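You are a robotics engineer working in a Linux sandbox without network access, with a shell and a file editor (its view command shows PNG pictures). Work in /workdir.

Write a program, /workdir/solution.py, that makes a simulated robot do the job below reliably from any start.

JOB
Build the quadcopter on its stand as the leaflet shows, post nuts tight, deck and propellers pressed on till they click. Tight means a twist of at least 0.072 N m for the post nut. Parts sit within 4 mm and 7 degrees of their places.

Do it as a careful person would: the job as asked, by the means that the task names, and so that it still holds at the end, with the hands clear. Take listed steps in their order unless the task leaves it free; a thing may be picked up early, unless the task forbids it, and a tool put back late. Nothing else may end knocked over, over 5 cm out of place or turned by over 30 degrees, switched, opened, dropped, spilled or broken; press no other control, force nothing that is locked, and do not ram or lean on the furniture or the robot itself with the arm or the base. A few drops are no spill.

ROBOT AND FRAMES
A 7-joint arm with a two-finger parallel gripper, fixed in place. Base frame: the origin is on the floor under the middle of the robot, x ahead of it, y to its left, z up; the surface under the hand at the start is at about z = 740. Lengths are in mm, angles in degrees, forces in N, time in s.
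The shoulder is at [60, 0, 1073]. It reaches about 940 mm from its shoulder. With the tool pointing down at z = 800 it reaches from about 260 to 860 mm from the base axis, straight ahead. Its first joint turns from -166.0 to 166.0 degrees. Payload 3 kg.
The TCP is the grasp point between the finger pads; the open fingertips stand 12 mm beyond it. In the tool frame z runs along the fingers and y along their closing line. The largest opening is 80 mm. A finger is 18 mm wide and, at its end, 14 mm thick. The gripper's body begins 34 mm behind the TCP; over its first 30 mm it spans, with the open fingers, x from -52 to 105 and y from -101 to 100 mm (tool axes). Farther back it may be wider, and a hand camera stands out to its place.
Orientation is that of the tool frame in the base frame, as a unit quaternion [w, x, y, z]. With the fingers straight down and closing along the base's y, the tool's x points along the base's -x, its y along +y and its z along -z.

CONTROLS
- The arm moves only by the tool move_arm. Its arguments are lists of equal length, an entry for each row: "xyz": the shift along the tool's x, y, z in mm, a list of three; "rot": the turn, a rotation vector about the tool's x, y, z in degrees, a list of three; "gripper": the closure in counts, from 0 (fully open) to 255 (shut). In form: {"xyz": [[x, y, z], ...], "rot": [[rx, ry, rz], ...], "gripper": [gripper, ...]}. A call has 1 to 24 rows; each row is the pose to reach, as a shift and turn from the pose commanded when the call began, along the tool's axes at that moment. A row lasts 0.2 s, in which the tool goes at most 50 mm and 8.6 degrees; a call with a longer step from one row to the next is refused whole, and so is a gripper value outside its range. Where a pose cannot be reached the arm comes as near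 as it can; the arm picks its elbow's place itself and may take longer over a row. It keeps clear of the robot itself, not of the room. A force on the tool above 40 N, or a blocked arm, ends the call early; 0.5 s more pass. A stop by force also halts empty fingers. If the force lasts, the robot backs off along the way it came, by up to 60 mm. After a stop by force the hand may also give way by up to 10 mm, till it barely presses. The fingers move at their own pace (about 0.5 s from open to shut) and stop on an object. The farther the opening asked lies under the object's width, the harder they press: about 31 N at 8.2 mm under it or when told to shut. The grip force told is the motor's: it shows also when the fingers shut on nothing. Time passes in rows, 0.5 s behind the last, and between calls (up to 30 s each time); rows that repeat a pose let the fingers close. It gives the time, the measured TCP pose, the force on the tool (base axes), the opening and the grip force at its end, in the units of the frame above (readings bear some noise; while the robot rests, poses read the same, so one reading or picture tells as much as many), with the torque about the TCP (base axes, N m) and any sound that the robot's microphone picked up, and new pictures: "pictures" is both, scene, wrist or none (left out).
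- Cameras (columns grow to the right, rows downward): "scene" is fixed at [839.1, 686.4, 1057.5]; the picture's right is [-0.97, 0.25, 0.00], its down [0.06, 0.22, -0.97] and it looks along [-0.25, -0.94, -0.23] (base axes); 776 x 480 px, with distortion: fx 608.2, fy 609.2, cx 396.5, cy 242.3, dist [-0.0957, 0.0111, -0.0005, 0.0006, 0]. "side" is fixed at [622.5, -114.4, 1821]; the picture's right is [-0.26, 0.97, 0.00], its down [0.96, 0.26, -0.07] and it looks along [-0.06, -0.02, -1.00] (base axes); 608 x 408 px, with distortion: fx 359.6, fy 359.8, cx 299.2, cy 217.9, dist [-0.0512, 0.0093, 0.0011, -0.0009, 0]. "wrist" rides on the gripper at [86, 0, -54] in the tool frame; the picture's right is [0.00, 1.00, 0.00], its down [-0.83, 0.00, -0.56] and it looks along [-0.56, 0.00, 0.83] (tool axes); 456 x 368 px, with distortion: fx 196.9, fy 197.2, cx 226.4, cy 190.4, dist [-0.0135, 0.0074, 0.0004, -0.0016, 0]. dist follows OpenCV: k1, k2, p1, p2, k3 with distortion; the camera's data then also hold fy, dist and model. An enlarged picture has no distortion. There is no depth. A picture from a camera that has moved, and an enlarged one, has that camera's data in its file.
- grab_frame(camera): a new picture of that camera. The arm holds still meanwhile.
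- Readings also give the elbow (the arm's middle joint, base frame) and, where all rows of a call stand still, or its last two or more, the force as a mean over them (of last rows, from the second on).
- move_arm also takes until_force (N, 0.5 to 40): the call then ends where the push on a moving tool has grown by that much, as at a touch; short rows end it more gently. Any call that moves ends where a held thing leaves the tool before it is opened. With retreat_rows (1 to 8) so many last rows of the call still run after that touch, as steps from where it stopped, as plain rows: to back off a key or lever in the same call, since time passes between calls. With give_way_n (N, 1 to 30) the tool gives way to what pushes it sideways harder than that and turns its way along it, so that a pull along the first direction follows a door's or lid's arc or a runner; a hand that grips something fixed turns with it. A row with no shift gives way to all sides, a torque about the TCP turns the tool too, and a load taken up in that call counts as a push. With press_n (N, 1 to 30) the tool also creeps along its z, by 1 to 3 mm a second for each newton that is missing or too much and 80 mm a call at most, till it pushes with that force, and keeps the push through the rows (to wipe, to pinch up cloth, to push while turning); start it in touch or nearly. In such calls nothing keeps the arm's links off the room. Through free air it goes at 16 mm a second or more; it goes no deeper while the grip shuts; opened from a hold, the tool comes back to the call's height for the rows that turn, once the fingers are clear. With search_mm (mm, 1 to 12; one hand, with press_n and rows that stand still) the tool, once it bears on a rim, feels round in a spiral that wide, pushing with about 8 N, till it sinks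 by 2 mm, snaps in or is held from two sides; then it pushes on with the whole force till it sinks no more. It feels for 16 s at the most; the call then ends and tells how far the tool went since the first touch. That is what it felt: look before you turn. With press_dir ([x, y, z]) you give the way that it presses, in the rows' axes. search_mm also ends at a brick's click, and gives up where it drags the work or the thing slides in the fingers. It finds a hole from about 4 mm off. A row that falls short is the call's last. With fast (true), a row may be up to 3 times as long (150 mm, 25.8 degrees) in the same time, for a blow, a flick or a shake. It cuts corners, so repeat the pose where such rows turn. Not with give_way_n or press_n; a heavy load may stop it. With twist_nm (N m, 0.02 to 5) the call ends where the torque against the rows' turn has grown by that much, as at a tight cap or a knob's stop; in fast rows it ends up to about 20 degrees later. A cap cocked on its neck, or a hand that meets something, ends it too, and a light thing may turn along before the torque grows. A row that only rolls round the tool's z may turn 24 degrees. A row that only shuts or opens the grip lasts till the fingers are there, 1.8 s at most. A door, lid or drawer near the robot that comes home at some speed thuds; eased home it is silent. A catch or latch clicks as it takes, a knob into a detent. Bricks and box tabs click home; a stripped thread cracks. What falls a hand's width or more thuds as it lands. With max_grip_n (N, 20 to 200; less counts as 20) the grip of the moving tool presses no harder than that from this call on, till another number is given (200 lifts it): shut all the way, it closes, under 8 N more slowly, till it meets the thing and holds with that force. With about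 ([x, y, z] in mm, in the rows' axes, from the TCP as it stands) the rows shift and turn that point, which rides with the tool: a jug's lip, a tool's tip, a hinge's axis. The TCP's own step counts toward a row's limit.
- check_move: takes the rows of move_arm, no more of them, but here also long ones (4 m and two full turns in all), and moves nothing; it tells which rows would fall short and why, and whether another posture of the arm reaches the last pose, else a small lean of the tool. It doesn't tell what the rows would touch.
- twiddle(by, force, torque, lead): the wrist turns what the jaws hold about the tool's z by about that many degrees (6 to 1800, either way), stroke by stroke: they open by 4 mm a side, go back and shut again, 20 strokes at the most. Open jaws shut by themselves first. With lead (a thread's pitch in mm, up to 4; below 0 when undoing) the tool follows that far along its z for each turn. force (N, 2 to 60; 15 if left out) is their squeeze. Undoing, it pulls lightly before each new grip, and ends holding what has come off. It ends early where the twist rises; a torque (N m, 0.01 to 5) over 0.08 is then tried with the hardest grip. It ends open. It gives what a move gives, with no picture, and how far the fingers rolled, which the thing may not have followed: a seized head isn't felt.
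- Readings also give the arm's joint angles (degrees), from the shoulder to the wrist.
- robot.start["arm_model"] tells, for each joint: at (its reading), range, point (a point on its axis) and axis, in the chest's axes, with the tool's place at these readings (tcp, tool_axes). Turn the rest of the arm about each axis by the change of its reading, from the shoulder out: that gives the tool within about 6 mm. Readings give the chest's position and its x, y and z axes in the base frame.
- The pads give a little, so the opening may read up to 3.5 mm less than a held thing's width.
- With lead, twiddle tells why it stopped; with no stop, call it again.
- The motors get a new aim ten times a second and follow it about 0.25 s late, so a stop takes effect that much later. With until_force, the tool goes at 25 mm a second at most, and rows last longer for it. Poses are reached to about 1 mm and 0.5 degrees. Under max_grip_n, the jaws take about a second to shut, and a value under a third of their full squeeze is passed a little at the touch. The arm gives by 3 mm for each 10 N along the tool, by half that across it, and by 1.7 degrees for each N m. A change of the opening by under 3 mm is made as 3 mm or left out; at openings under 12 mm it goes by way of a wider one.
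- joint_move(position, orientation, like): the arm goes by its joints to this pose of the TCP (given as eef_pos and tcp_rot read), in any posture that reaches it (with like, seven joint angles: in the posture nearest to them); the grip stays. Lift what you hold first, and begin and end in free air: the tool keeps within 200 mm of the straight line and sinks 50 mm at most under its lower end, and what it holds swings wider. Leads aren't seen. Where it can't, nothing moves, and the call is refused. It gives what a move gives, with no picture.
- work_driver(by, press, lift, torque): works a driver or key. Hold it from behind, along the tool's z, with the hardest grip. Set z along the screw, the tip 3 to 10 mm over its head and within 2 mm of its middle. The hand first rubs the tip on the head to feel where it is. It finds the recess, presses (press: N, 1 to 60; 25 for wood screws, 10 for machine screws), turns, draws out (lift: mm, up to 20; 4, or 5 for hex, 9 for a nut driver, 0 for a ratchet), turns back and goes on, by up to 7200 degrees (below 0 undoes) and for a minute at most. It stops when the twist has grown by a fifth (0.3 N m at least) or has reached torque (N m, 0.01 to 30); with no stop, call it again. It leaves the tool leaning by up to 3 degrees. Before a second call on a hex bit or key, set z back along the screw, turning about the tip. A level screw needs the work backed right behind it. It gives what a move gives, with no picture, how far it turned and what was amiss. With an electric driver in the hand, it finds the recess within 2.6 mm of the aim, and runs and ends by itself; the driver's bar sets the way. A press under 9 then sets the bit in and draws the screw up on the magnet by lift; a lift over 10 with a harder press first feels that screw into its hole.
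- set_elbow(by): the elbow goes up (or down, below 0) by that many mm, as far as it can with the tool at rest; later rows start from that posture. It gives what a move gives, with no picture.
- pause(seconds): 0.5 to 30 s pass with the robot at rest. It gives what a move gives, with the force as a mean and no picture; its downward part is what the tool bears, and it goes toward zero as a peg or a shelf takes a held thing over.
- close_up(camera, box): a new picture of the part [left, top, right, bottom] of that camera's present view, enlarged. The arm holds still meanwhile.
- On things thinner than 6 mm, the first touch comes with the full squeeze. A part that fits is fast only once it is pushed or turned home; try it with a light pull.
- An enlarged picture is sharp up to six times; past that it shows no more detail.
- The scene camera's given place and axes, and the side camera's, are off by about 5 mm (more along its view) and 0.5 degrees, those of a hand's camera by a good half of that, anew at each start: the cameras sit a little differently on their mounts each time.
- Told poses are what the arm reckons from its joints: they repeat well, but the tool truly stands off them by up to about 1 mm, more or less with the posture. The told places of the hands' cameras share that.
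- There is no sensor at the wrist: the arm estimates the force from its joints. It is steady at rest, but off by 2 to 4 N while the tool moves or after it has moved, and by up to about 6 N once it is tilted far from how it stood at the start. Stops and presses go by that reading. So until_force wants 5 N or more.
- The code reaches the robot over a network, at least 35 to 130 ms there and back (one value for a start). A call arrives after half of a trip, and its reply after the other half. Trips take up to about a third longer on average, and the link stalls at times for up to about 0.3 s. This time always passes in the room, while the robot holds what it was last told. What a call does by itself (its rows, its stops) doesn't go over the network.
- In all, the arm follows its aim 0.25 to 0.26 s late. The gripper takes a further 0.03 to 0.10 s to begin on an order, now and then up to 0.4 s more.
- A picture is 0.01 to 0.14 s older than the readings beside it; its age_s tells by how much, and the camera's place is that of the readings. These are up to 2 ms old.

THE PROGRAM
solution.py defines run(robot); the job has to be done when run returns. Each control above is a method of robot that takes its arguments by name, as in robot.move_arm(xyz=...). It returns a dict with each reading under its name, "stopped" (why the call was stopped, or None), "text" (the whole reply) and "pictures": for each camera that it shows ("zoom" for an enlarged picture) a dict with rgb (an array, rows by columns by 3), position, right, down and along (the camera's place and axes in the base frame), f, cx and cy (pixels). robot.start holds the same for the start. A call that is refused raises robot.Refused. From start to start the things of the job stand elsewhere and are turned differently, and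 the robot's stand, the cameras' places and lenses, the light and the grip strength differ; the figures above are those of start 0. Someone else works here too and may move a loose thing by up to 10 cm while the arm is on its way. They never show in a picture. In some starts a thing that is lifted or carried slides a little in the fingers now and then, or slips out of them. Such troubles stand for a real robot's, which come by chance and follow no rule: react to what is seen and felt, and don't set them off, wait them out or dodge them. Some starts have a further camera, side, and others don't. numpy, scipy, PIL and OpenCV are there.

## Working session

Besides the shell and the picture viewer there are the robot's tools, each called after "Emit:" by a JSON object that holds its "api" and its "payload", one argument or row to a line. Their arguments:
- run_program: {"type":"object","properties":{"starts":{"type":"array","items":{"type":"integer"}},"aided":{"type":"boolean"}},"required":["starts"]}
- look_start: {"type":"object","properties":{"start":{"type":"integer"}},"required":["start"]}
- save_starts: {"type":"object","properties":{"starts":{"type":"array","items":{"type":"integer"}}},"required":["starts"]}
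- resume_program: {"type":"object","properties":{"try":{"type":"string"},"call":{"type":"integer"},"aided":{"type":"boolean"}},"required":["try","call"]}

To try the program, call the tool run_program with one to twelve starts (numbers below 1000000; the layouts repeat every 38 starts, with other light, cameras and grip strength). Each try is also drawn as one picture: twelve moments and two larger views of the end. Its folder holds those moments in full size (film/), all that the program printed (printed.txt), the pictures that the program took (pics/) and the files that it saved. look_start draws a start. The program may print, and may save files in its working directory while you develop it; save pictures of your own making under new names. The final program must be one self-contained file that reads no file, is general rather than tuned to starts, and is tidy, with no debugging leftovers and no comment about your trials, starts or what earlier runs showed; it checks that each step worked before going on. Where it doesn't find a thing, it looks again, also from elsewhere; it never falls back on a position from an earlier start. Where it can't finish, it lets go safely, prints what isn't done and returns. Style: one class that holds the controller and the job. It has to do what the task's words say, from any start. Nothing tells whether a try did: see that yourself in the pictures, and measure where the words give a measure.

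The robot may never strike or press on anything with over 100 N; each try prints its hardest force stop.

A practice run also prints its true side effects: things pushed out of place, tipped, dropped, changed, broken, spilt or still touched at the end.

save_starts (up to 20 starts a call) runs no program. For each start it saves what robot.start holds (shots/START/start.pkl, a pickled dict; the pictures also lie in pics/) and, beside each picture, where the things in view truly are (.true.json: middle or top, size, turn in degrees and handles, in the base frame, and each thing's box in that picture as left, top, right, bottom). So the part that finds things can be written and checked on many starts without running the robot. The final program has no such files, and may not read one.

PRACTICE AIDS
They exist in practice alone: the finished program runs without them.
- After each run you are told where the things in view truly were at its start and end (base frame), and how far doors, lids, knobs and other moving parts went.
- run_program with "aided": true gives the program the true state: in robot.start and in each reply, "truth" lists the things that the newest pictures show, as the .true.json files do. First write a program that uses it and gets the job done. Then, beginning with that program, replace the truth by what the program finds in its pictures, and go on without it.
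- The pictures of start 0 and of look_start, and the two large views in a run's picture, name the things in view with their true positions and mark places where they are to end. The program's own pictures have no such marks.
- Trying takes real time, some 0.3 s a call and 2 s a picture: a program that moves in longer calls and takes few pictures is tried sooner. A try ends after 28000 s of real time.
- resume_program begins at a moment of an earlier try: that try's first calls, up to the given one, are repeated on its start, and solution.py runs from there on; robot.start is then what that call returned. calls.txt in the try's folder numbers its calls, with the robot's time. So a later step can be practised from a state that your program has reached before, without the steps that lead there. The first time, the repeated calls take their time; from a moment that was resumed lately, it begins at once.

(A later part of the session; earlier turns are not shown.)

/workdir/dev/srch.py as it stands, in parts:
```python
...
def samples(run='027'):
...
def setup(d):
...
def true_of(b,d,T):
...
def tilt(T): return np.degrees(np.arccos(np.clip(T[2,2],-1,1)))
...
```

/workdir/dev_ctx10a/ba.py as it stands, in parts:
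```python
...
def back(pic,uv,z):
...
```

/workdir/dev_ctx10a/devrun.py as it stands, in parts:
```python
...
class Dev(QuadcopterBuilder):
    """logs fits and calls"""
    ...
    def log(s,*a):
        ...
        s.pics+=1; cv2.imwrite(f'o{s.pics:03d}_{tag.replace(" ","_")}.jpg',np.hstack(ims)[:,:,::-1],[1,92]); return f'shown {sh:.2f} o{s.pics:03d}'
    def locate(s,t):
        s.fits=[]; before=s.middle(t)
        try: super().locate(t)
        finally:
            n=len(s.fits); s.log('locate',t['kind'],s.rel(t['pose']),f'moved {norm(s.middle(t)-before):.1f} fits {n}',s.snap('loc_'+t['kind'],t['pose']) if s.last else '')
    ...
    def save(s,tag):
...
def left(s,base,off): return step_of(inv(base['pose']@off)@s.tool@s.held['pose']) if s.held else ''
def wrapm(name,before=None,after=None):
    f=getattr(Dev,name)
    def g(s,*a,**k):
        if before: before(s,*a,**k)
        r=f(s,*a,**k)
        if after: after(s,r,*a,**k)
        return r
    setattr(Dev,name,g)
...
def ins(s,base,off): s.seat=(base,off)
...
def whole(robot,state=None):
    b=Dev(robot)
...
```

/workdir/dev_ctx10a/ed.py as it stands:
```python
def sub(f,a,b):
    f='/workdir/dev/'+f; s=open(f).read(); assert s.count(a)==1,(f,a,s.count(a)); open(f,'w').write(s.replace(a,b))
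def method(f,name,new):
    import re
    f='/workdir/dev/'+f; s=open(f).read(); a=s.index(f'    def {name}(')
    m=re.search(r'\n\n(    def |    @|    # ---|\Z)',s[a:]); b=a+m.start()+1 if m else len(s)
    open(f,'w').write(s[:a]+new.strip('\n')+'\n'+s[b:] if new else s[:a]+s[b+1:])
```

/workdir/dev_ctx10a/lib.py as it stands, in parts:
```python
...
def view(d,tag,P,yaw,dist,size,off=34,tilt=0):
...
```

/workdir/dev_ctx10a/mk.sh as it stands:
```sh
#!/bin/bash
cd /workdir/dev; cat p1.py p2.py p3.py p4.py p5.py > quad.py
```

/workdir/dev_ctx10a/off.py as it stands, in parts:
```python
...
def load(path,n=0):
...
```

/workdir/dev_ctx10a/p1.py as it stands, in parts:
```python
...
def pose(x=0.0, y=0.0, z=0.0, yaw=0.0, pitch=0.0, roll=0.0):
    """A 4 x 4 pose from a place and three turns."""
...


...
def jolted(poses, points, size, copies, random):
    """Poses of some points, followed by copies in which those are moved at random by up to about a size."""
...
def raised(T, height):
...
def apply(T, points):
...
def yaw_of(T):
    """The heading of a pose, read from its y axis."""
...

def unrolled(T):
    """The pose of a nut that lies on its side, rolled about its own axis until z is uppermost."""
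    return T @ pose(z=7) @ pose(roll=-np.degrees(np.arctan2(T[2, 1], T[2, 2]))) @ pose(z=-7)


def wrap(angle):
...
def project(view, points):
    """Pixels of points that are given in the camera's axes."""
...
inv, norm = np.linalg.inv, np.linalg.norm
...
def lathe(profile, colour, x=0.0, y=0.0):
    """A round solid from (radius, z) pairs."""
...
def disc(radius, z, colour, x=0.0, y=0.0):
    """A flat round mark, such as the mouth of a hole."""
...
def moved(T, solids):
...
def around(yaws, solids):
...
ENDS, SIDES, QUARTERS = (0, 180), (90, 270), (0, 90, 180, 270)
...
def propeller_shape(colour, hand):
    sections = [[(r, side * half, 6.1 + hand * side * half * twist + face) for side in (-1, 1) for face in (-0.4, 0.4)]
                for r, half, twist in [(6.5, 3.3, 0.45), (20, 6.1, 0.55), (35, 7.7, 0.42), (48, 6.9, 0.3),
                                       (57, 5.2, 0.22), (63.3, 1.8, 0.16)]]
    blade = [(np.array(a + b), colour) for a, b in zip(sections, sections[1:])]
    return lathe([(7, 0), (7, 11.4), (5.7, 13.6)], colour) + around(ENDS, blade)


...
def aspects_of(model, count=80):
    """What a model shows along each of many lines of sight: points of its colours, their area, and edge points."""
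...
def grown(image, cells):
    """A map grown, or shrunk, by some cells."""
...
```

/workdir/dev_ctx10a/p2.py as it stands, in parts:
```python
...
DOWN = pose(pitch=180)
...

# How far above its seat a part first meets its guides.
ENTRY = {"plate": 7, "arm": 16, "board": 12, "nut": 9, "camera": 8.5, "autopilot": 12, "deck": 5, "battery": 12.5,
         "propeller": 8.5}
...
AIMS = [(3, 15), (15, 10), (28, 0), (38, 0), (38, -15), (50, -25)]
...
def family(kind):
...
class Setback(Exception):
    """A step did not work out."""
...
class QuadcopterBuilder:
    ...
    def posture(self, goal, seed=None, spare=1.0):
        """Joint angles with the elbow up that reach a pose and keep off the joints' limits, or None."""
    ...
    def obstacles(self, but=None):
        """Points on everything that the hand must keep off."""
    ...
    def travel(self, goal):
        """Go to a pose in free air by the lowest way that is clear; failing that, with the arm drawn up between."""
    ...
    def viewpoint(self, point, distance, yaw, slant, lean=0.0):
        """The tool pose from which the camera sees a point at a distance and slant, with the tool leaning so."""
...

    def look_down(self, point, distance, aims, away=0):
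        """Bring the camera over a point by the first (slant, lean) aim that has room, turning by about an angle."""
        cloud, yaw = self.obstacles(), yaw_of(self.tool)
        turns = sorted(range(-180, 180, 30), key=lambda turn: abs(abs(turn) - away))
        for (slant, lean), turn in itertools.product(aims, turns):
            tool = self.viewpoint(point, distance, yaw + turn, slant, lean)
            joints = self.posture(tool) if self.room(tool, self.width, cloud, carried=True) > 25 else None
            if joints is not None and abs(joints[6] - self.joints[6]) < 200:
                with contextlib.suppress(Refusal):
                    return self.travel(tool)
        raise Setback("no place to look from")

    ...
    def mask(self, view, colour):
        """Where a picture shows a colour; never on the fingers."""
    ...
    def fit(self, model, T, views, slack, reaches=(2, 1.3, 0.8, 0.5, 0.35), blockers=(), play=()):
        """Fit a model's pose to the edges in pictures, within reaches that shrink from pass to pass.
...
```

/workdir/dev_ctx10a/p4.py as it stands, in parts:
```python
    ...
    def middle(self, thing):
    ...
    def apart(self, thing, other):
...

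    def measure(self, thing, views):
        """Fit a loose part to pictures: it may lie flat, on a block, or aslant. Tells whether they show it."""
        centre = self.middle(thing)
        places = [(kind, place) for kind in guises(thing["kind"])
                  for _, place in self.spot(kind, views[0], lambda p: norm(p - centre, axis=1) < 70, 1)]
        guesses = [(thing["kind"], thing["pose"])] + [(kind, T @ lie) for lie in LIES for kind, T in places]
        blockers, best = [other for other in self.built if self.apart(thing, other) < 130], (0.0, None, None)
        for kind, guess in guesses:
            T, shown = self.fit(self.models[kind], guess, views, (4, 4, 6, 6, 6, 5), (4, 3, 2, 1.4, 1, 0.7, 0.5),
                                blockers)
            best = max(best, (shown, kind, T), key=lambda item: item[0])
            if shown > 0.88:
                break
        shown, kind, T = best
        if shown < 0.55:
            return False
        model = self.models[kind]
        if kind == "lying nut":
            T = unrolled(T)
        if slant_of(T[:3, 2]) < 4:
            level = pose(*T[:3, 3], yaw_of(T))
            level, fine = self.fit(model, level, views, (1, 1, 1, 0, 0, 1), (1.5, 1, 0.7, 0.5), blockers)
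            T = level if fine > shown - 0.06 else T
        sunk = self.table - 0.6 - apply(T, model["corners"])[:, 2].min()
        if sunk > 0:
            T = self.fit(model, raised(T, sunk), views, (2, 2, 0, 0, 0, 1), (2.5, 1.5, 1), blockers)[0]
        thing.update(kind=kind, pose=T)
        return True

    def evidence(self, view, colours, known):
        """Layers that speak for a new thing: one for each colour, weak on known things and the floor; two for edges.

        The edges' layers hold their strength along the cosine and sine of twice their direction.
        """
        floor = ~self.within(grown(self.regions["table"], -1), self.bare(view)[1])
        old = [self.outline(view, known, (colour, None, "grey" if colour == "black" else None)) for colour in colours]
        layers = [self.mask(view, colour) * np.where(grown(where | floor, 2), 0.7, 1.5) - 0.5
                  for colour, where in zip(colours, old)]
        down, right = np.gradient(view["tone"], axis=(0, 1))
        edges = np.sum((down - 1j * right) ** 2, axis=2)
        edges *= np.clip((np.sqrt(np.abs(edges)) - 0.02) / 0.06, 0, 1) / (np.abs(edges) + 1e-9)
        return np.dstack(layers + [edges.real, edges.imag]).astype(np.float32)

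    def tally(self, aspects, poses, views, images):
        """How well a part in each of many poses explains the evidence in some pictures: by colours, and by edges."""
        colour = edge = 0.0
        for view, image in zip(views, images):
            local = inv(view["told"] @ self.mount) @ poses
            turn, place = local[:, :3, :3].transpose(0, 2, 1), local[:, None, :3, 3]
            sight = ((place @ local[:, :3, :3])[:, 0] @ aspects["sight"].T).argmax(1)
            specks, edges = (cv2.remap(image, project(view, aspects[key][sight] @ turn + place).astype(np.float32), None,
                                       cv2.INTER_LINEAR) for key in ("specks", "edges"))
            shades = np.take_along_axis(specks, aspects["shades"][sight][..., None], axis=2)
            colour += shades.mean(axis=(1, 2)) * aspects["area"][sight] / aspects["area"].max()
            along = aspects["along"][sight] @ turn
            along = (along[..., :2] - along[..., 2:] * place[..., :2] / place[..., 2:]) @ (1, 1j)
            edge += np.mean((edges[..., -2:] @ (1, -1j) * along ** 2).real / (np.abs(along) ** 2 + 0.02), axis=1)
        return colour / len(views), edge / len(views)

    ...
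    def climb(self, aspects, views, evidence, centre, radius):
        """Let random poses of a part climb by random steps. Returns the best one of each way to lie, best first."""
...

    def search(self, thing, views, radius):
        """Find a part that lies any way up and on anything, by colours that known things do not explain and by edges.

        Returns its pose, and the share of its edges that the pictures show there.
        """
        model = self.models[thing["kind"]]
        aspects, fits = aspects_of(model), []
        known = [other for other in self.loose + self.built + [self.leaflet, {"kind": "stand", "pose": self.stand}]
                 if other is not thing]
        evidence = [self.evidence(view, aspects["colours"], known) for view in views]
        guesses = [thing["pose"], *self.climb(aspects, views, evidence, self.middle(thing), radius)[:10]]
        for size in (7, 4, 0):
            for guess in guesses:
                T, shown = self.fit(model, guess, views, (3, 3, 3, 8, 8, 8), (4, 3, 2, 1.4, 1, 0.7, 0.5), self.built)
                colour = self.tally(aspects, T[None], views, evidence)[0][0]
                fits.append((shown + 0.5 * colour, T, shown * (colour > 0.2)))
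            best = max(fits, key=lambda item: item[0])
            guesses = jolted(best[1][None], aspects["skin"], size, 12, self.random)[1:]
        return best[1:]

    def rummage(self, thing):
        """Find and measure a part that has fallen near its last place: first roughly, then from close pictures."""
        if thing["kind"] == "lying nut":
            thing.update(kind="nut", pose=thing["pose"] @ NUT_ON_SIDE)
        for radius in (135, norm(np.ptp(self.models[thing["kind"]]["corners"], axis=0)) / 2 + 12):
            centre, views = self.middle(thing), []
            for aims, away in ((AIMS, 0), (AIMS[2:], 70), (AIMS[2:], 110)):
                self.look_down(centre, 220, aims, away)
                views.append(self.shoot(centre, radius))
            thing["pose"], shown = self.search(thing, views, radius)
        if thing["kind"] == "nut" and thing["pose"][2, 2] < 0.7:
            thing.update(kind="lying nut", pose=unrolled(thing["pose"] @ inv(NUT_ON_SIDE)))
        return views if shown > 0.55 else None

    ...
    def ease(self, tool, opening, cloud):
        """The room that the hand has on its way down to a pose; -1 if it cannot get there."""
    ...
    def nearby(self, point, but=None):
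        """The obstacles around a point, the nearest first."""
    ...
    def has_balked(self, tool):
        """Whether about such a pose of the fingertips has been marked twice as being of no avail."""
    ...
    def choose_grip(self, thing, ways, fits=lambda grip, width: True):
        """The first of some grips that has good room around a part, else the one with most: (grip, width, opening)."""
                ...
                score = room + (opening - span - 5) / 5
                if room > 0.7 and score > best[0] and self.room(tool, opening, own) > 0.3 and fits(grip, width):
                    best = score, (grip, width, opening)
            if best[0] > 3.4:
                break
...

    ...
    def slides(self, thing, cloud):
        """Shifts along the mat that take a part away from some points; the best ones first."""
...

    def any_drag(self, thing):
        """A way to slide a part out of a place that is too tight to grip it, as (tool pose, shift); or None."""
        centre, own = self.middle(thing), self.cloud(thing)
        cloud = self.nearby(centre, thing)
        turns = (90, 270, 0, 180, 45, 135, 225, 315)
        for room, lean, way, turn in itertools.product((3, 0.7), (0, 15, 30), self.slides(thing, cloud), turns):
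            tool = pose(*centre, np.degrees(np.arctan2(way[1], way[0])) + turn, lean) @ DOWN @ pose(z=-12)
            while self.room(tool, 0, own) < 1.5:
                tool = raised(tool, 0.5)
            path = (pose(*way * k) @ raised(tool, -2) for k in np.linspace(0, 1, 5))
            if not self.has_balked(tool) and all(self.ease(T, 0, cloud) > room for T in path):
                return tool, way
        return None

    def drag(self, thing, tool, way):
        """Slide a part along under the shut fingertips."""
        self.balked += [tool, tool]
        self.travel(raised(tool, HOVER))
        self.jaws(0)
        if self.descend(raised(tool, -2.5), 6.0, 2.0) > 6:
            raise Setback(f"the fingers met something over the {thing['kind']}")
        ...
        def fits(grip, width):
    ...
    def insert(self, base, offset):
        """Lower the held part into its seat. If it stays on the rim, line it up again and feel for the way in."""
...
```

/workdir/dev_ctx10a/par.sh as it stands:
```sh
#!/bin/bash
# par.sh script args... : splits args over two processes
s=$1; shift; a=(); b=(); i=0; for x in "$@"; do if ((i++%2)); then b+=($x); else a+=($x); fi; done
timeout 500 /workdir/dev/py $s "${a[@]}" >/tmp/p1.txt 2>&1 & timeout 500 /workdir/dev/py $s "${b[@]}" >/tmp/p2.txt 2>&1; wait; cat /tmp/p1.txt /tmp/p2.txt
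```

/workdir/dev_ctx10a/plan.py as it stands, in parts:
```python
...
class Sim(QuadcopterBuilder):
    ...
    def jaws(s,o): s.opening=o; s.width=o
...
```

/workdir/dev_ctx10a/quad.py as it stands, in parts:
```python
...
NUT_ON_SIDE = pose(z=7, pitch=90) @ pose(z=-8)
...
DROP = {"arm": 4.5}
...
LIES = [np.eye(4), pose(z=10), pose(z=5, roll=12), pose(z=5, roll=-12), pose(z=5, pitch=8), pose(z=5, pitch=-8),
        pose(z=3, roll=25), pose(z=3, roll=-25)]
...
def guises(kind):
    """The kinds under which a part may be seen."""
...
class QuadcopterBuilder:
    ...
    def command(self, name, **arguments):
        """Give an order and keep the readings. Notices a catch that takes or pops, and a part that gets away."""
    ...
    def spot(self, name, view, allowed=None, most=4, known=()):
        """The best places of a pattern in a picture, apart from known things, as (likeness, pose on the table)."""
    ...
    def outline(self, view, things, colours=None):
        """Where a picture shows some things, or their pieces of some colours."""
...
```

View /tmp/a.png

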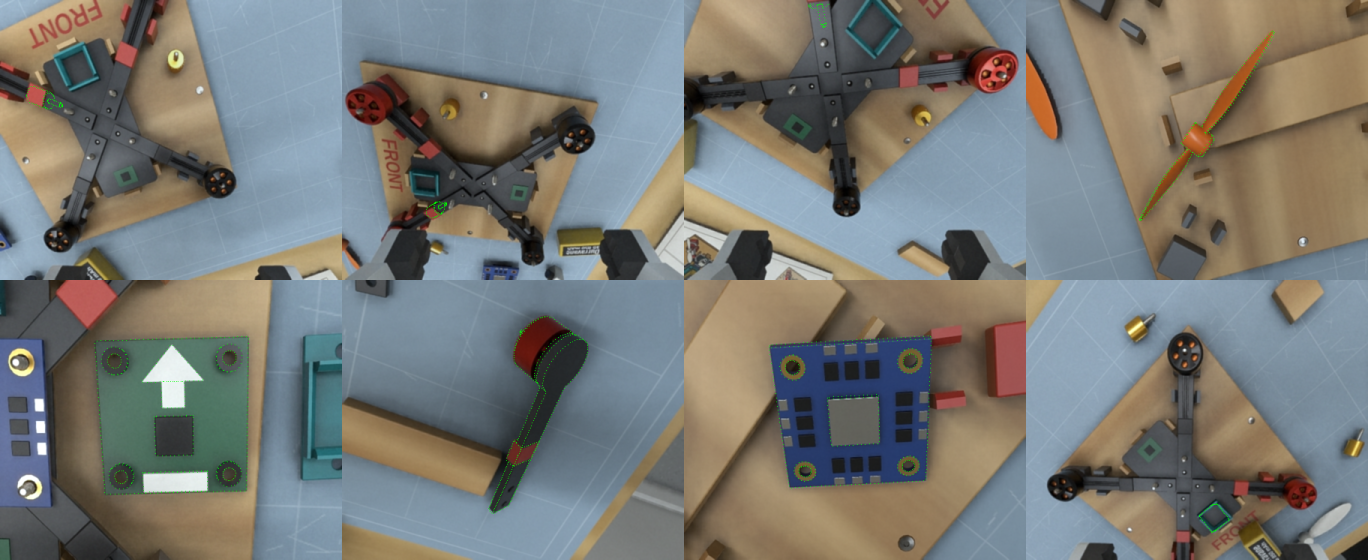

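```bash
cd /workdir; cat > /tmp/e4.py <<'E'
from ed import *
sub('p1.py','''    return lathe([(7, 0), (7, 11.4), (5.7, 13.6)], colour) + around(ENDS, blade)
''','''    hub = lathe([(7, 0), (7, 11.4), (5.7, 13.6)], colour) + moved(pose(roll=180), disc(2.1, 0, None))
    return hub + around(ENDS, blade)
''')
method('p2.py','look_down','''
    def look_down(self, point, distance, aims, away=0, views=()):
        """Bring the camera over a point by the first (slant, lean) aim that has room.

        It is turned by about an angle from its heading, and from the headings of some earlier views.
        """
        cloud, yaw = self.obstacles(), yaw_of(self.tool)
        used = np.array([0] + [round(yaw_of(view["tool"]) - yaw) for view in views])
        turns = sorted(range(-180, 180, 30), key=lambda turn: abs(np.abs(wrap(turn - used)).min() - away))
        for (slant, lean), turn in itertools.product(aims, turns):
            tool = self.viewpoint(point, distance, yaw + turn, slant, lean)
            joints = self.posture(tool) if self.room(tool, self.width, cloud, carried=True) > 25 else None
            if joints is not None and abs(joints[6] - self.joints[6]) < 200:
                with contextlib.suppress(Refusal):
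                    return self.travel(tool)
        raise Setback("no place to look from")
''')
sub('p4.py','''        old = [self.outline(view, known, (colour, None, "grey" if colour == "black" else None)) for colour in colours]
        layers = [self.mask(view, colour) * np.where(grown(where | floor, 2), 0.7, 1.5) - 0.5
                  for colour, where in zip(colours, old)]
''','''        layers = []
        for colour in colours:
            old = self.outline(view, known, (colour, None, "grey" if colour == "black" else None))
            weak = grown(old | floor, 2) | (colour in ("steel", "label"))
            layers.append(self.mask(view, colour) * np.where(weak, 0.7, 1.5) - 0.5)
''')
sub('p4.py','''        for radius in (135, norm(np.ptp(self.models[thing["kind"]]["corners"], axis=0)) / 2 + 12):
            centre, views = self.middle(thing), []
            for aims, away in ((AIMS, 0), (AIMS[2:], 70), (AIMS[2:], 110)):
                self.look_down(centre, 220, aims, away)
''','''        size = norm(np.ptp(self.models[thing["kind"]]["corners"], axis=0))
        for radius, aims in ((135, AIMS[2:]), (size / 2 + 12, AIMS[3:])):
            centre, views = self.middle(thing), []
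            for away in (0, 120, 120):
                self.look_down(centre, 220, aims, away, views)
''')
sub('p4.py','''                if room > 0.7 and score > best[0] and self.room(tool, opening, own) > 0.3 and fits(grip, width):
                    best = score, (grip, width, opening)
''','''                passes = (self.room(raised(tool, height), opening, own) > 0.3 for height in (0, 6, 12, 20))
                if room > 0.7 and score > best[0] and all(passes) and fits(grip, width):
                    best = score, (grip, width, opening)
''')
method('p4.py','any_drag','''
    def any_drag(self, thing):
        """A way to slide a part out of a tight place, or to roll it back upright, as (tool pose, shift); or None."""
        T, centre, own = thing["pose"], self.middle(thing), self.cloud(thing)
        cloud = self.nearby(centre, thing)
        ways = self.slides(thing, cloud)
        if T[2, 2] < 0.7 and family(thing["kind"]) in HUBS:
            centre = apply(T, HUBS[family(thing["kind"])])
            across = np.cross(T[:3, 0], (0, 0, 28))
            ways.insert(0, across if across @ T[:3, 2] < 0 else -across)
        turns = (90, 270, 0, 180, 45, 135, 225, 315)
        for room, lean, way, turn in itertools.product((3, 0.7), (0, 15, 30), ways, turns):
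            tool = pose(*centre, np.degrees(np.arctan2(way[1], way[0])) + turn, lean) @ DOWN @ pose(z=-12)
            while self.room(tool, 0, own) < 1.5:
                tool = raised(tool, 0.5)
            path = (pose(*way * k) @ raised(tool, -2) for k in np.linspace(0, 1, 5))
            if not self.has_balked(tool) and all(self.ease(place, 0, cloud) > room for place in path):
                return tool, way
        return None
''')
sub('p2.py','''# How far above its seat a part first meets its guides.
''','''# The thick middles at which parts that have tipped over are rolled back.
HUBS = {"arm": (54.9, 0, 11), "propeller": (0, 0, 7)}

# How far above its seat a part first meets its guides.
''')
E
dev/py /tmp/e4.py; dev/mk.sh; cat > dev/sev.py <<'E'
from srch import *
import quad,functools
part=int(sys.argv[1]); run=sys.argv[2]
_a=quad.aspects_of; cache={}
def aspects(m):
    if id(m) not in cache: cache[id(m)]=_a(m)
    return cache[id(m)]
quad.aspects_of=aspects
out=[]
for k,d in enumerate(samples(run)):
    if k%2!=part and k%1==0 and (k//2)%2!=part: pass
    if (k//2)%2!=part: continue
    b,t,vs=setup(d); T,sh=b.search(t,vs,d['radius']); m=b.models[t['kind']]; A=aspects(m)
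    known=b.loose+b.built+[b.leaflet,{'kind':'stand','pose':b.stand}]
    ev=[b.evidence(v,A['colours'],known) for v in vs]; c,e=b.tally(A,T[None],vs,ev)
    sh=b.fit(m,T,vs,(.1,)*6,(.5,),b.built)[1]
    r=true_of(b,d,T)
    out.append(dict(start=d['start'],n=d['n'],kind=t['kind'],radius=d['radius'],T=T,shown=sh,colour=c[0],edge=e[0],tilt=tilt(T),true=r and (r[1],r[0]['tilt']),old=d['found']))
pickle.dump(out,open(f'/tmp/sev{part}.pkl','wb'))
E
cat > /tmp/d5.py <<'E'
from srch import *
O=sorted(sum((pickle.load(open(f'/tmp/sev{p}.pkl','rb')) for p in (0,1)),[]),key=lambda o:(o['start'],o['n']))
print(len(O))
for o in O:
    r=o['true']; wrong=r and (r[0]>3.5 and r[0]<100 or r[0]<=3.5 and abs(r[1]-o['tilt'])>12)
    far=r and r[0]>=100 and 'prop' not in o['kind']
    if wrong or far or o['shown']<0.62 or o['colour']<0.22: print(o['start'],o['n'],o['kind'],round(o['radius']),'shown %.2f colour %.2f edge %.2f tilt %d'%(o['shown'],o['colour'],o['edge'],o['tilt']),r and '| %.1f %d'%r,'WRONG' if wrong else 'LOST' if far else '')
E
export OMP_NUM_THREADS=1 OPENBLAS_NUM_THREADS=1; (dev/py dev/sev.py 0 027 & dev/py dev/sev.py 1 027; wait); dev/py /tmp/d5.py
```

```text
284
96 232 black arm 135 shown 0.81 colour 0.68 edge 0.68 tilt 179 | 26.4 0 WRONG
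97 436 battery 47 shown 0.82 colour 0.79 edge 0.68 tilt 88 | 1.0 180 WRONG
97 469 battery 135 shown 0.90 colour 0.65 edge 0.93 tilt 178 | 1.0 90 WRONG
97 553 battery 135 shown 0.98 colour 0.75 edge 0.88 tilt 179 | 1.1 90 WRONG
97 595 battery 135 shown 0.99 colour 0.80 edge 0.89 tilt 178 | 1.0 90 WRONG
98 318 battery 135 shown 0.86 colour 0.58 edge 0.69 tilt 179 | 1.5 90 WRONG
98 327 battery 47 shown 0.75 colour 0.60 edge 0.90 tilt 177 | 1.2 90 WRONG
98 443 white propeller 135 shown 0.79 colour 0.16 edge 0.66 tilt 91 | 2.0 90 
98 452 white propeller 76 shown 0.64 colour 0.16 edge 0.61 tilt 91 | 2.0 90 
98 487 deck 135 shown 0.84 colour 0.68 edge 0.70 tilt 166 | 13.1 13 WRONG
99 463 orange propeller 135 shown 0.78 colour 0.33 edge 0.74 tilt 46 | 2.2 137 WRONG
99 541 white propeller 135 shown 0.79 colour 0.17 edge 0.70 tilt 89 | 1.5 90 
99 550 white propeller 76 shown 0.65 colour 0.21 edge 0.71 tilt 87 | 0.6 90 
99 567 white propeller 135 shown 0.78 colour 0.24 edge 0.68 tilt 111 | 1.6 72 WRONG
99 1021 power board 135 shown 0.88 colour 0.08 edge 0.66 tilt 0 | 1.1 0 
100 473 power board 50 shown 0.77 colour 0.19 edge 0.82 tilt 0 | 1.5 0 
100 516 camera 135 shown 0.82 colour -0.38 edge 0.57 tilt 89 | 290.5 90 LOST
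100 525 camera 32 shown 1.00 colour -0.40 edge 0.13 tilt 100 | 292.2 90 LOST
100 736 deck 135 shown 0.54 colour -0.19 edge 0.33 tilt 103 | 816.7 0 LOST
100 745 deck 55 shown 0.59 colour -0.09 edge 0.17 tilt 122 | 813.4 0 LOST
101 414 camera 135 shown 0.64 colour 0.29 edge 0.58 tilt 79 | 6.5 90 WRONG
101 423 camera 32 shown 0.64 colour 0.19 edge 0.54 tilt 91 | 1.2 90 
101 878 deck 135 shown 0.79 colour 0.60 edge 0.67 tilt 162 | 14.5 21 WRONG
102 237 plate 135 shown 0.45 colour 0.14 edge 0.27 tilt 140 | 810.3 0 LOST
102 246 plate 81 shown 0.31 colour 0.06 edge 0.21 tilt 165 | 843.2 0 LOST
103 597 power board 50 shown 0.85 colour 0.05 edge 0.90 tilt 5 | 1.1 5 
105 501 orange propeller 135 shown 0.88 colour 0.21 edge 0.81 tilt 83 | 1.3 85 
105 848 camera 135 shown 0.98 colour 0.44 edge 0.66 tilt 71 | 7.6 70 WRONG
106 355 nut 29 shown 0.55 colour -0.04 edge 0.11 tilt 116 | 102.1 0 LOST
106 441 orange propeller 135 shown 0.88 colour 0.09 edge 0.76 tilt 95 | 1.3 97 
106 467 orange propeller 135 shown 0.90 colour 0.18 edge 0.81 tilt 95 | 1.2 97 
106 492 orange propeller 135 shown 0.91 colour 0.17 edge 0.81 tilt 94 | 0.7 97 
106 518 orange propeller 135 shown 0.89 colour 0.21 edge 0.79 tilt 94 | 1.4 97 
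106 544 orange propeller 135 shown 0.88 colour 0.17 edge 0.80 tilt 83 | 0.6 97 WRONG
106 553 orange propeller 76 shown 0.66 colour 0.27 edge 0.74 tilt 83 | 0.8 97 WRONG
106 628 battery 135 shown 0.94 colour 0.70 edge 0.82 tilt 177 | 1.0 90 WRONG
106 637 battery 47 shown 0.85 colour 0.79 edge 0.89 tilt 179 | 1.6 90 WRONG
106 755 white propeller 135 shown 0.90 colour 0.49 edge 0.77 tilt 135 | 1.5 46 WRONG
107 280 black arm 135 shown 0.84 colour 0.56 edge 0.67 tilt 156 | 27.5 39 WRONG
107 562 nut 135 shown 0.71 colour 0.46 edge 0.33 tilt 160 | 10.2 90 WRONG
```

```bash
cd /workdir; cat > /tmp/d6.py <<'E'
from srch import *
O=sorted(sum((pickle.load(open(f'/tmp/sev{p}.pkl','rb')) for p in (0,1)),[]),key=lambda o:(o['start'],o['n']))
S={(d['start'],d['n']):d for d in samples()}
import collections
G=collections.defaultdict(list)
for o in O:
    if o['radius']<100 and o['true'] and o['true'][0]<3.5:
        b,t,vs=setup(S[o['start'],o['n']]); known=b.loose+b.built+[{'kind':'stand','pose':b.stand}]
        tree=cKDTree(np.vstack([b.cloud(x) for x in known])); clash=np.mean(tree.query(b.cloud({**t,'pose':o['T']}))[0]<1.2)
        G[o['kind']].append((o['shown'],o['edge'],o['colour'],o['true'][0],clash))
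for k,v in G.items(): v=np.array(v); print(k,len(v),'min',v.min(0),'max',v.max(0))
E
dev/py /tmp/d6.py
```

```text
plate 2 min [0.84 0.72 0.7  1.94 0.  ] max [0.88 0.72 0.77 1.96 0.01]
red arm 8 min [0.77 0.6  0.36 0.69 0.  ] max [0.9  0.79 0.67 1.94 0.  ]
black arm 10 min [0.73 0.58 0.43 0.62 0.  ] max [0.89 0.72 0.7  2.27 0.01]
camera 11 min [0.64 0.53 0.19 0.8  0.  ] max [0.93 0.75 0.6  1.72 0.03]
white propeller 10 min [0.64 0.61 0.16 0.6  0.  ] max [0.95 0.88 0.91 2.05 0.03]
nut 11 min [0.75 0.52 0.42 0.5  0.  ] max [0.92 0.81 0.69 2.22 0.07]
deck 9 min [0.72 0.71 0.78 0.15 0.  ] max [0.88 0.81 0.91 1.73 0.01]
autopilot 26 min [0.73 0.71 0.32 0.39 0.  ] max [0.96 0.89 0.89 2.4  0.02]
battery 15 min [0.72 0.64 0.38 0.73 0.  ] max [0.92 0.91 0.8  1.69 0.04]
power board 5 min [0.77 0.82 0.05 0.97 0.  ] max [0.93 0.9  0.48 1.54 0.01]
orange propeller 23 min [0.65 0.74 0.24 0.52 0.  ] max [0.96 0.91 0.74 1.55 0.02]
```

```bash
cd /workdir; cat > /tmp/e5.py <<'E'
from ed import *
method('p4.py','measure','''
    def measure(self, thing, views):
        """Fit a loose part to pictures: it may lie flat, on a block, or aslant. Tells whether they show it."""
        centre = self.middle(thing)
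        places = [(kind, place) for kind in guises(thing["kind"])
                  for _, place in self.spot(kind, views[0], lambda p: norm(p - centre, axis=1) < 70, 1)]
        guesses = [(thing["kind"], thing["pose"])] + [(kind, T @ lie) for lie in LIES for kind, T in places]
        blockers, best = [other for other in self.built if self.apart(thing, other) < 130], (0.0, None, None)
        for kind, guess in guesses:
            T, shown = self.fit(self.models[kind], guess, views, (4, 4, 6, 6, 6, 5), (4, 3, 2, 1.4, 1, 0.7, 0.5),
                                blockers)
            best = max(best, (shown, kind, T), key=lambda item: item[0])
            if shown > 0.88:
                break
        if best[0] > 0.55:
            thing.update(kind=best[1], pose=self.laid(*best, views, blockers))
        return best[0] > 0.55

    def laid(self, shown, kind, T, views, blockers):
        """A measured pose made likelier: level if the pictures allow that, and not below the table."""
        model = self.models[kind]
        if kind == "lying nut":
            T = T @ pose(z=7) @ pose(roll=-np.degrees(np.arctan2(T[2, 1], T[2, 2]))) @ pose(z=-7)
        if T[2, 2] > np.cos(np.radians(4)):
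            level = pose(*T[:3, 3], yaw_of(T))
            level, fine = self.fit(model, level, views, (1, 1, 1, 0, 0, 1), (1.5, 1, 0.7, 0.5), blockers)
            T = level if fine > shown - 0.06 else T
        sunk = self.table - 0.6 - apply(T, model["corners"])[:, 2].min()
        if sunk > 0 and T[2, 2] > 0.7:
            T = self.fit(model, raised(T, sunk), views, (2, 2, 0, 0, 0, 1), (2.5, 1.5, 1), blockers)[0]
        return T
''')
method('p4.py','search','''
    def search(self, thing, views, radius):
        """Find a part that lies any way up and on anything, by colours that known things do not explain and by edges.

        Returns its likeliest pose, and the share of its edges that show there; zero unless the pose is plausible.
        """
        model = self.models[thing["kind"]]
        aspects, fits = aspects_of(model), []
        known = [other for other in self.loose + self.built + [self.leaflet, {"kind": "stand", "pose": self.stand}]
                 if other is not thing]
        taken = cKDTree(np.vstack([self.cloud(other) for other in known]))
        evidence = [self.evidence(view, aspects["colours"], known) for view in views]
        guesses = [thing["pose"], *self.climb(aspects, views, evidence, self.middle(thing), radius)[:10]]
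        for size in (7, 4, 0):
            for guess in guesses:
                T, shown = self.fit(model, guess, views, (3, 3, 3, 8, 8, 8), (4, 3, 2, 1.4, 1, 0.7, 0.5), self.built)
                (colour,), (edge,) = self.tally(aspects, T[None], views, evidence)
                clash = np.mean(taken.query(apply(T, model["cloud"]))[0] < 1.2)
                plausible = edge > 0.42 and colour > -0.1 and clash < 0.25
                fits.append((shown + edge + colour - 2 * clash, T, shown * plausible))
            best = max(fits, key=lambda item: item[0])
            guesses = jolted(best[1][None], aspects["skin"], size, 12, self.random)[1:]
        return best[1:]
''')
sub('p4.py','''        if thing["kind"] == "nut" and thing["pose"][2, 2] < 0.7:
            thing.update(kind="lying nut", pose=unrolled(thing["pose"] @ inv(NUT_ON_SIDE)))
''','''        if thing["kind"] == "nut" and abs(thing["pose"][2, 2]) < 0.7:
            thing.update(kind="lying nut", pose=thing["pose"] @ inv(NUT_ON_SIDE))
        thing["pose"] = self.laid(shown, thing["kind"], thing["pose"], views, self.built)
''')
s=open('/workdir/dev/p1.py').read()
a=s.index('def unrolled'); b=s.index('def wrap')
open('/workdir/dev/p1.py','w').write(s[:a]+s[b:])
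sub('p4.py','''            specks, edges = (cv2.remap(image, project(view, aspects[key][sight] @ turn + place).astype(np.float32), None,
                                       cv2.INTER_LINEAR) for key in ("specks", "edges"))
''','''            pixels = (project(view, aspects[key][sight] @ turn + place) for key in ("specks", "edges"))
            specks, edges = (cv2.remap(image, where.astype(np.float32), None, cv2.INTER_LINEAR) for where in pixels)
''')
E
dev/py /tmp/e5.py; dev/mk.sh; awk 'length>120' dev/quad.py
cat > dev/droprun.py <<'E'
"""the whole job, with parts dropped on purpose now and then"""
from droptest import *
def test(robot,p=0.3,kinds=None,most=99):
    n=int(os.getcwd().split('start')[-1]); rng=np.random.default_rng(n); done=set(); ins=Dev.insert; drops=[]
    def insert(b,base,off):
        k=len(b.built); kind=b.held['kind']
        chance=p*(1.5 if family(kind) in('arm','propeller') else 1)
        if k in done or len(drops)>=most or (done.add(k) or rng.random()>chance): return ins(b,base,off)
        top=max([b.cloud(x)[:,2].max() for x in b.built]+[b.table+28]); seat=base['pose']@off
        for _ in range(50):
            xy=rng.uniform(-1,1,2)*(85,115)
            place=pose(*apply(b.stand,(*xy,0))[:2],top+rng.uniform(25,45),yaw_of(seat)+rng.uniform(-50,50)); tool=place@inv(b.held['pose'])
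            if b.posture(tool) is not None: break
        b.log('== DROP',kind,xy); drops.append(kind)
        b.travel(tool); b.command('pause',seconds=0.5)
        held,b.held=b.held,None; P=b.tool@held['pose']; b.jaws(min(80,held['width']+20))
        b.loose.append({'kind':kind,'pose':pose(*P[:2,3],b.table,yaw_of(P)),'fallen':True})
        raise Setback('DROPPED '+kind)
    Dev.insert=insert
    Dev.report=lambda s,why: (s.log('SETBACK',why),s.save(f'back{s.n}'))
    whole(robot); print(len(drops),'drops')
E
cat > solution.py <<'E'
import sys; sys.path.insert(0,"/workdir/dev")
from droprun import *
def run(robot): test(robot)
E
sed -i 's/    def locate(s,t):/    def locate(s,t):/' dev/devrun.py; dev/py /tmp/s2.py; timeout 560 dev/par.sh dev/plan.py 0 1 2 3 4 5 6 7 8 9 10 11 2>&1 | cut -c1-200 | tail -14
```

```text
4.8 0.7501699668426669 [ 27.2  -28.54  35.77] [-0.16 -0.22  0.96] -47.425699451377305
4.7 0.7540226357092132 [ -57.11 -127.15   13.85] [ 0.   -1.   -0.04] 51.241900044733654
fit [ 1.24 -0.   15.12] [ 0.26  0.   -0.97] tool z [ 0.22  0.08 -0.97] (14.2, np.float64(24.200000000000045))
any [54.9  0.  20. ] [-0.  0. -1.] tool z [ 0.2  -0.19 -0.96] (27.2, np.float64(37.20000000000027))
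fit None
any [54.9  -4.95 19.95] [-0.71  0.   -0.71] tool z [ 0.73  0.03 -0.68] (27.2, np.float64(37.200000000000045))
0 pla/42 v pla| red/15| red| bla| bla| pow| lyi/45 v nut| lyi v lyi/45 v nut| lyi/15 v lyi/45 v nut| DRAGlyi22 lyi v lyi/45 v nut| cam| aut| decn P0| bat| whi P0| whi/15 P0| ora P0| ora/42 v ora P0| 3
2 DRAGwhi22 pla| red/15| red| bla v bla| bla v bla| pow| lyi/15 v lyi/45 v nut| lyi v lyi/45 v nut| lyi/42 v lyi/45 v nut| lyi v lyi/45 v nut| cam| aut| dec P0| bat| ora/42 v whi/15n P12| whi/30 P0| o
4 pla v pla| red| red| bla| bla v bla| pow| lyi/45 v nut| lyi v lyi/45 v nut| lyi v lyi/45 v nut| lyi v lyi/45 v nut| cam| aut| dec P0| bat| whi/15 v whi P0| whi P0| ora P0| ora P0| 14s
6 DRAGwhi60 pla/15 v pla| red| red| bla| bla v bla| pow| lyi/45 v nut| lyi v lyi/45 v nut| lyi v lyi/45 v nut| lyi v lyi/45 v nut| cam| aut| decn P0| bat| whi/46 v whi P0| whi P0| ora/15 P0| ora P0| 2
8 DRAGlyi22 pla| red| red| bla| bla v bla| pow| lyi v lyi/45 v nut| lyi/30 v lyi/45 v nut| lyi/30 v lyi/45 v nut| lyi v lyi/45 v nut| cam/15 v cam| aut| dec P0| bat| whi/15 v whi P0| whi/15 v whi P0| 
10 DRAGlyi22 DRAGlyi22 pla/15 v pla| red| red| bla| bla/15n| pow| lyi/30 v lyi/45 v nut| lyi v lyi/45 v nut| lyi/30 v lyi/45 v nut| lyi v lyi/45 v nut| cam| aut| dec/42 v dec P0| bat| ora/30 v whi P0|
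1 pla/15 v pla| red| red/30n| bla| bla| pow| lyi v lyi/45 v nut| lyi v lyi/45 v nut| lyi/15 v lyi/45 v nut| lyi/15 v lyi/45 v nut| cam| aut| dec/2 v dec P0| bat/15 v bat| ora/15 v whi/15 P0| whi/42 v 
3 DRAGlyi22 pla/42 v pla| red| red v red| bla v bla| bla/30 v bla| pow| lyi v lyi/45 v nut| lyi v lyi/45 v nut| lyi v lyi/45 v nut| lyi v lyi/45 v nut| cam v cam| aut| DRAGdec22 dec P0| bat| ora v whi
5 pla| red| red v red| bla/15n| bla v bla| pow| lyi/15 v lyi/45 v nut| lyi v lyi/45 v nut| lyi/15 v lyi/45 v nut| lyi v lyi/45 v nut| cam| aut| dec/13n v dec P0| bat| ora/30 v whi/30 P0| whi P0| ora P
7 DRAGlyi22 pla v pla| red| red/15 v red| bla| bla/15 v bla| pow| lyi/45 v nut| lyi v lyi/45 v nut| lyi v lyi/45 v nut| lyi v lyi/45 v nut| cam| aut| dec P0| bat| ora v whi/15 P0| whi P0| ora P0| ora 
9 whi/49~ v pla| red/30| red| bla| bla/30| pow| lyi/45 v nut| lyi/45 v nut| lyi v lyi/45 v nut| lyi v lyi/45 v nut| cam/15 v cam| aut| dec P0| bat| whi P0| whi P0| ora P0| ora P0| 22s
11 DRAGlyi22 pla| red| red| bla| bla v bla| pow| lyi/15 v lyi/45 v nut| lyi/15 v lyi/45 v nut| lyi v lyi/45 v nut| lyi v lyi/45 v nut| cam| aut| dec P0| bat| whi/30 P0| whin v whi P0| ora P0| ora P0| 
```

```bash
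cd /workdir; cp -r dev dev_ctx10b
```

```text
(no output)
```

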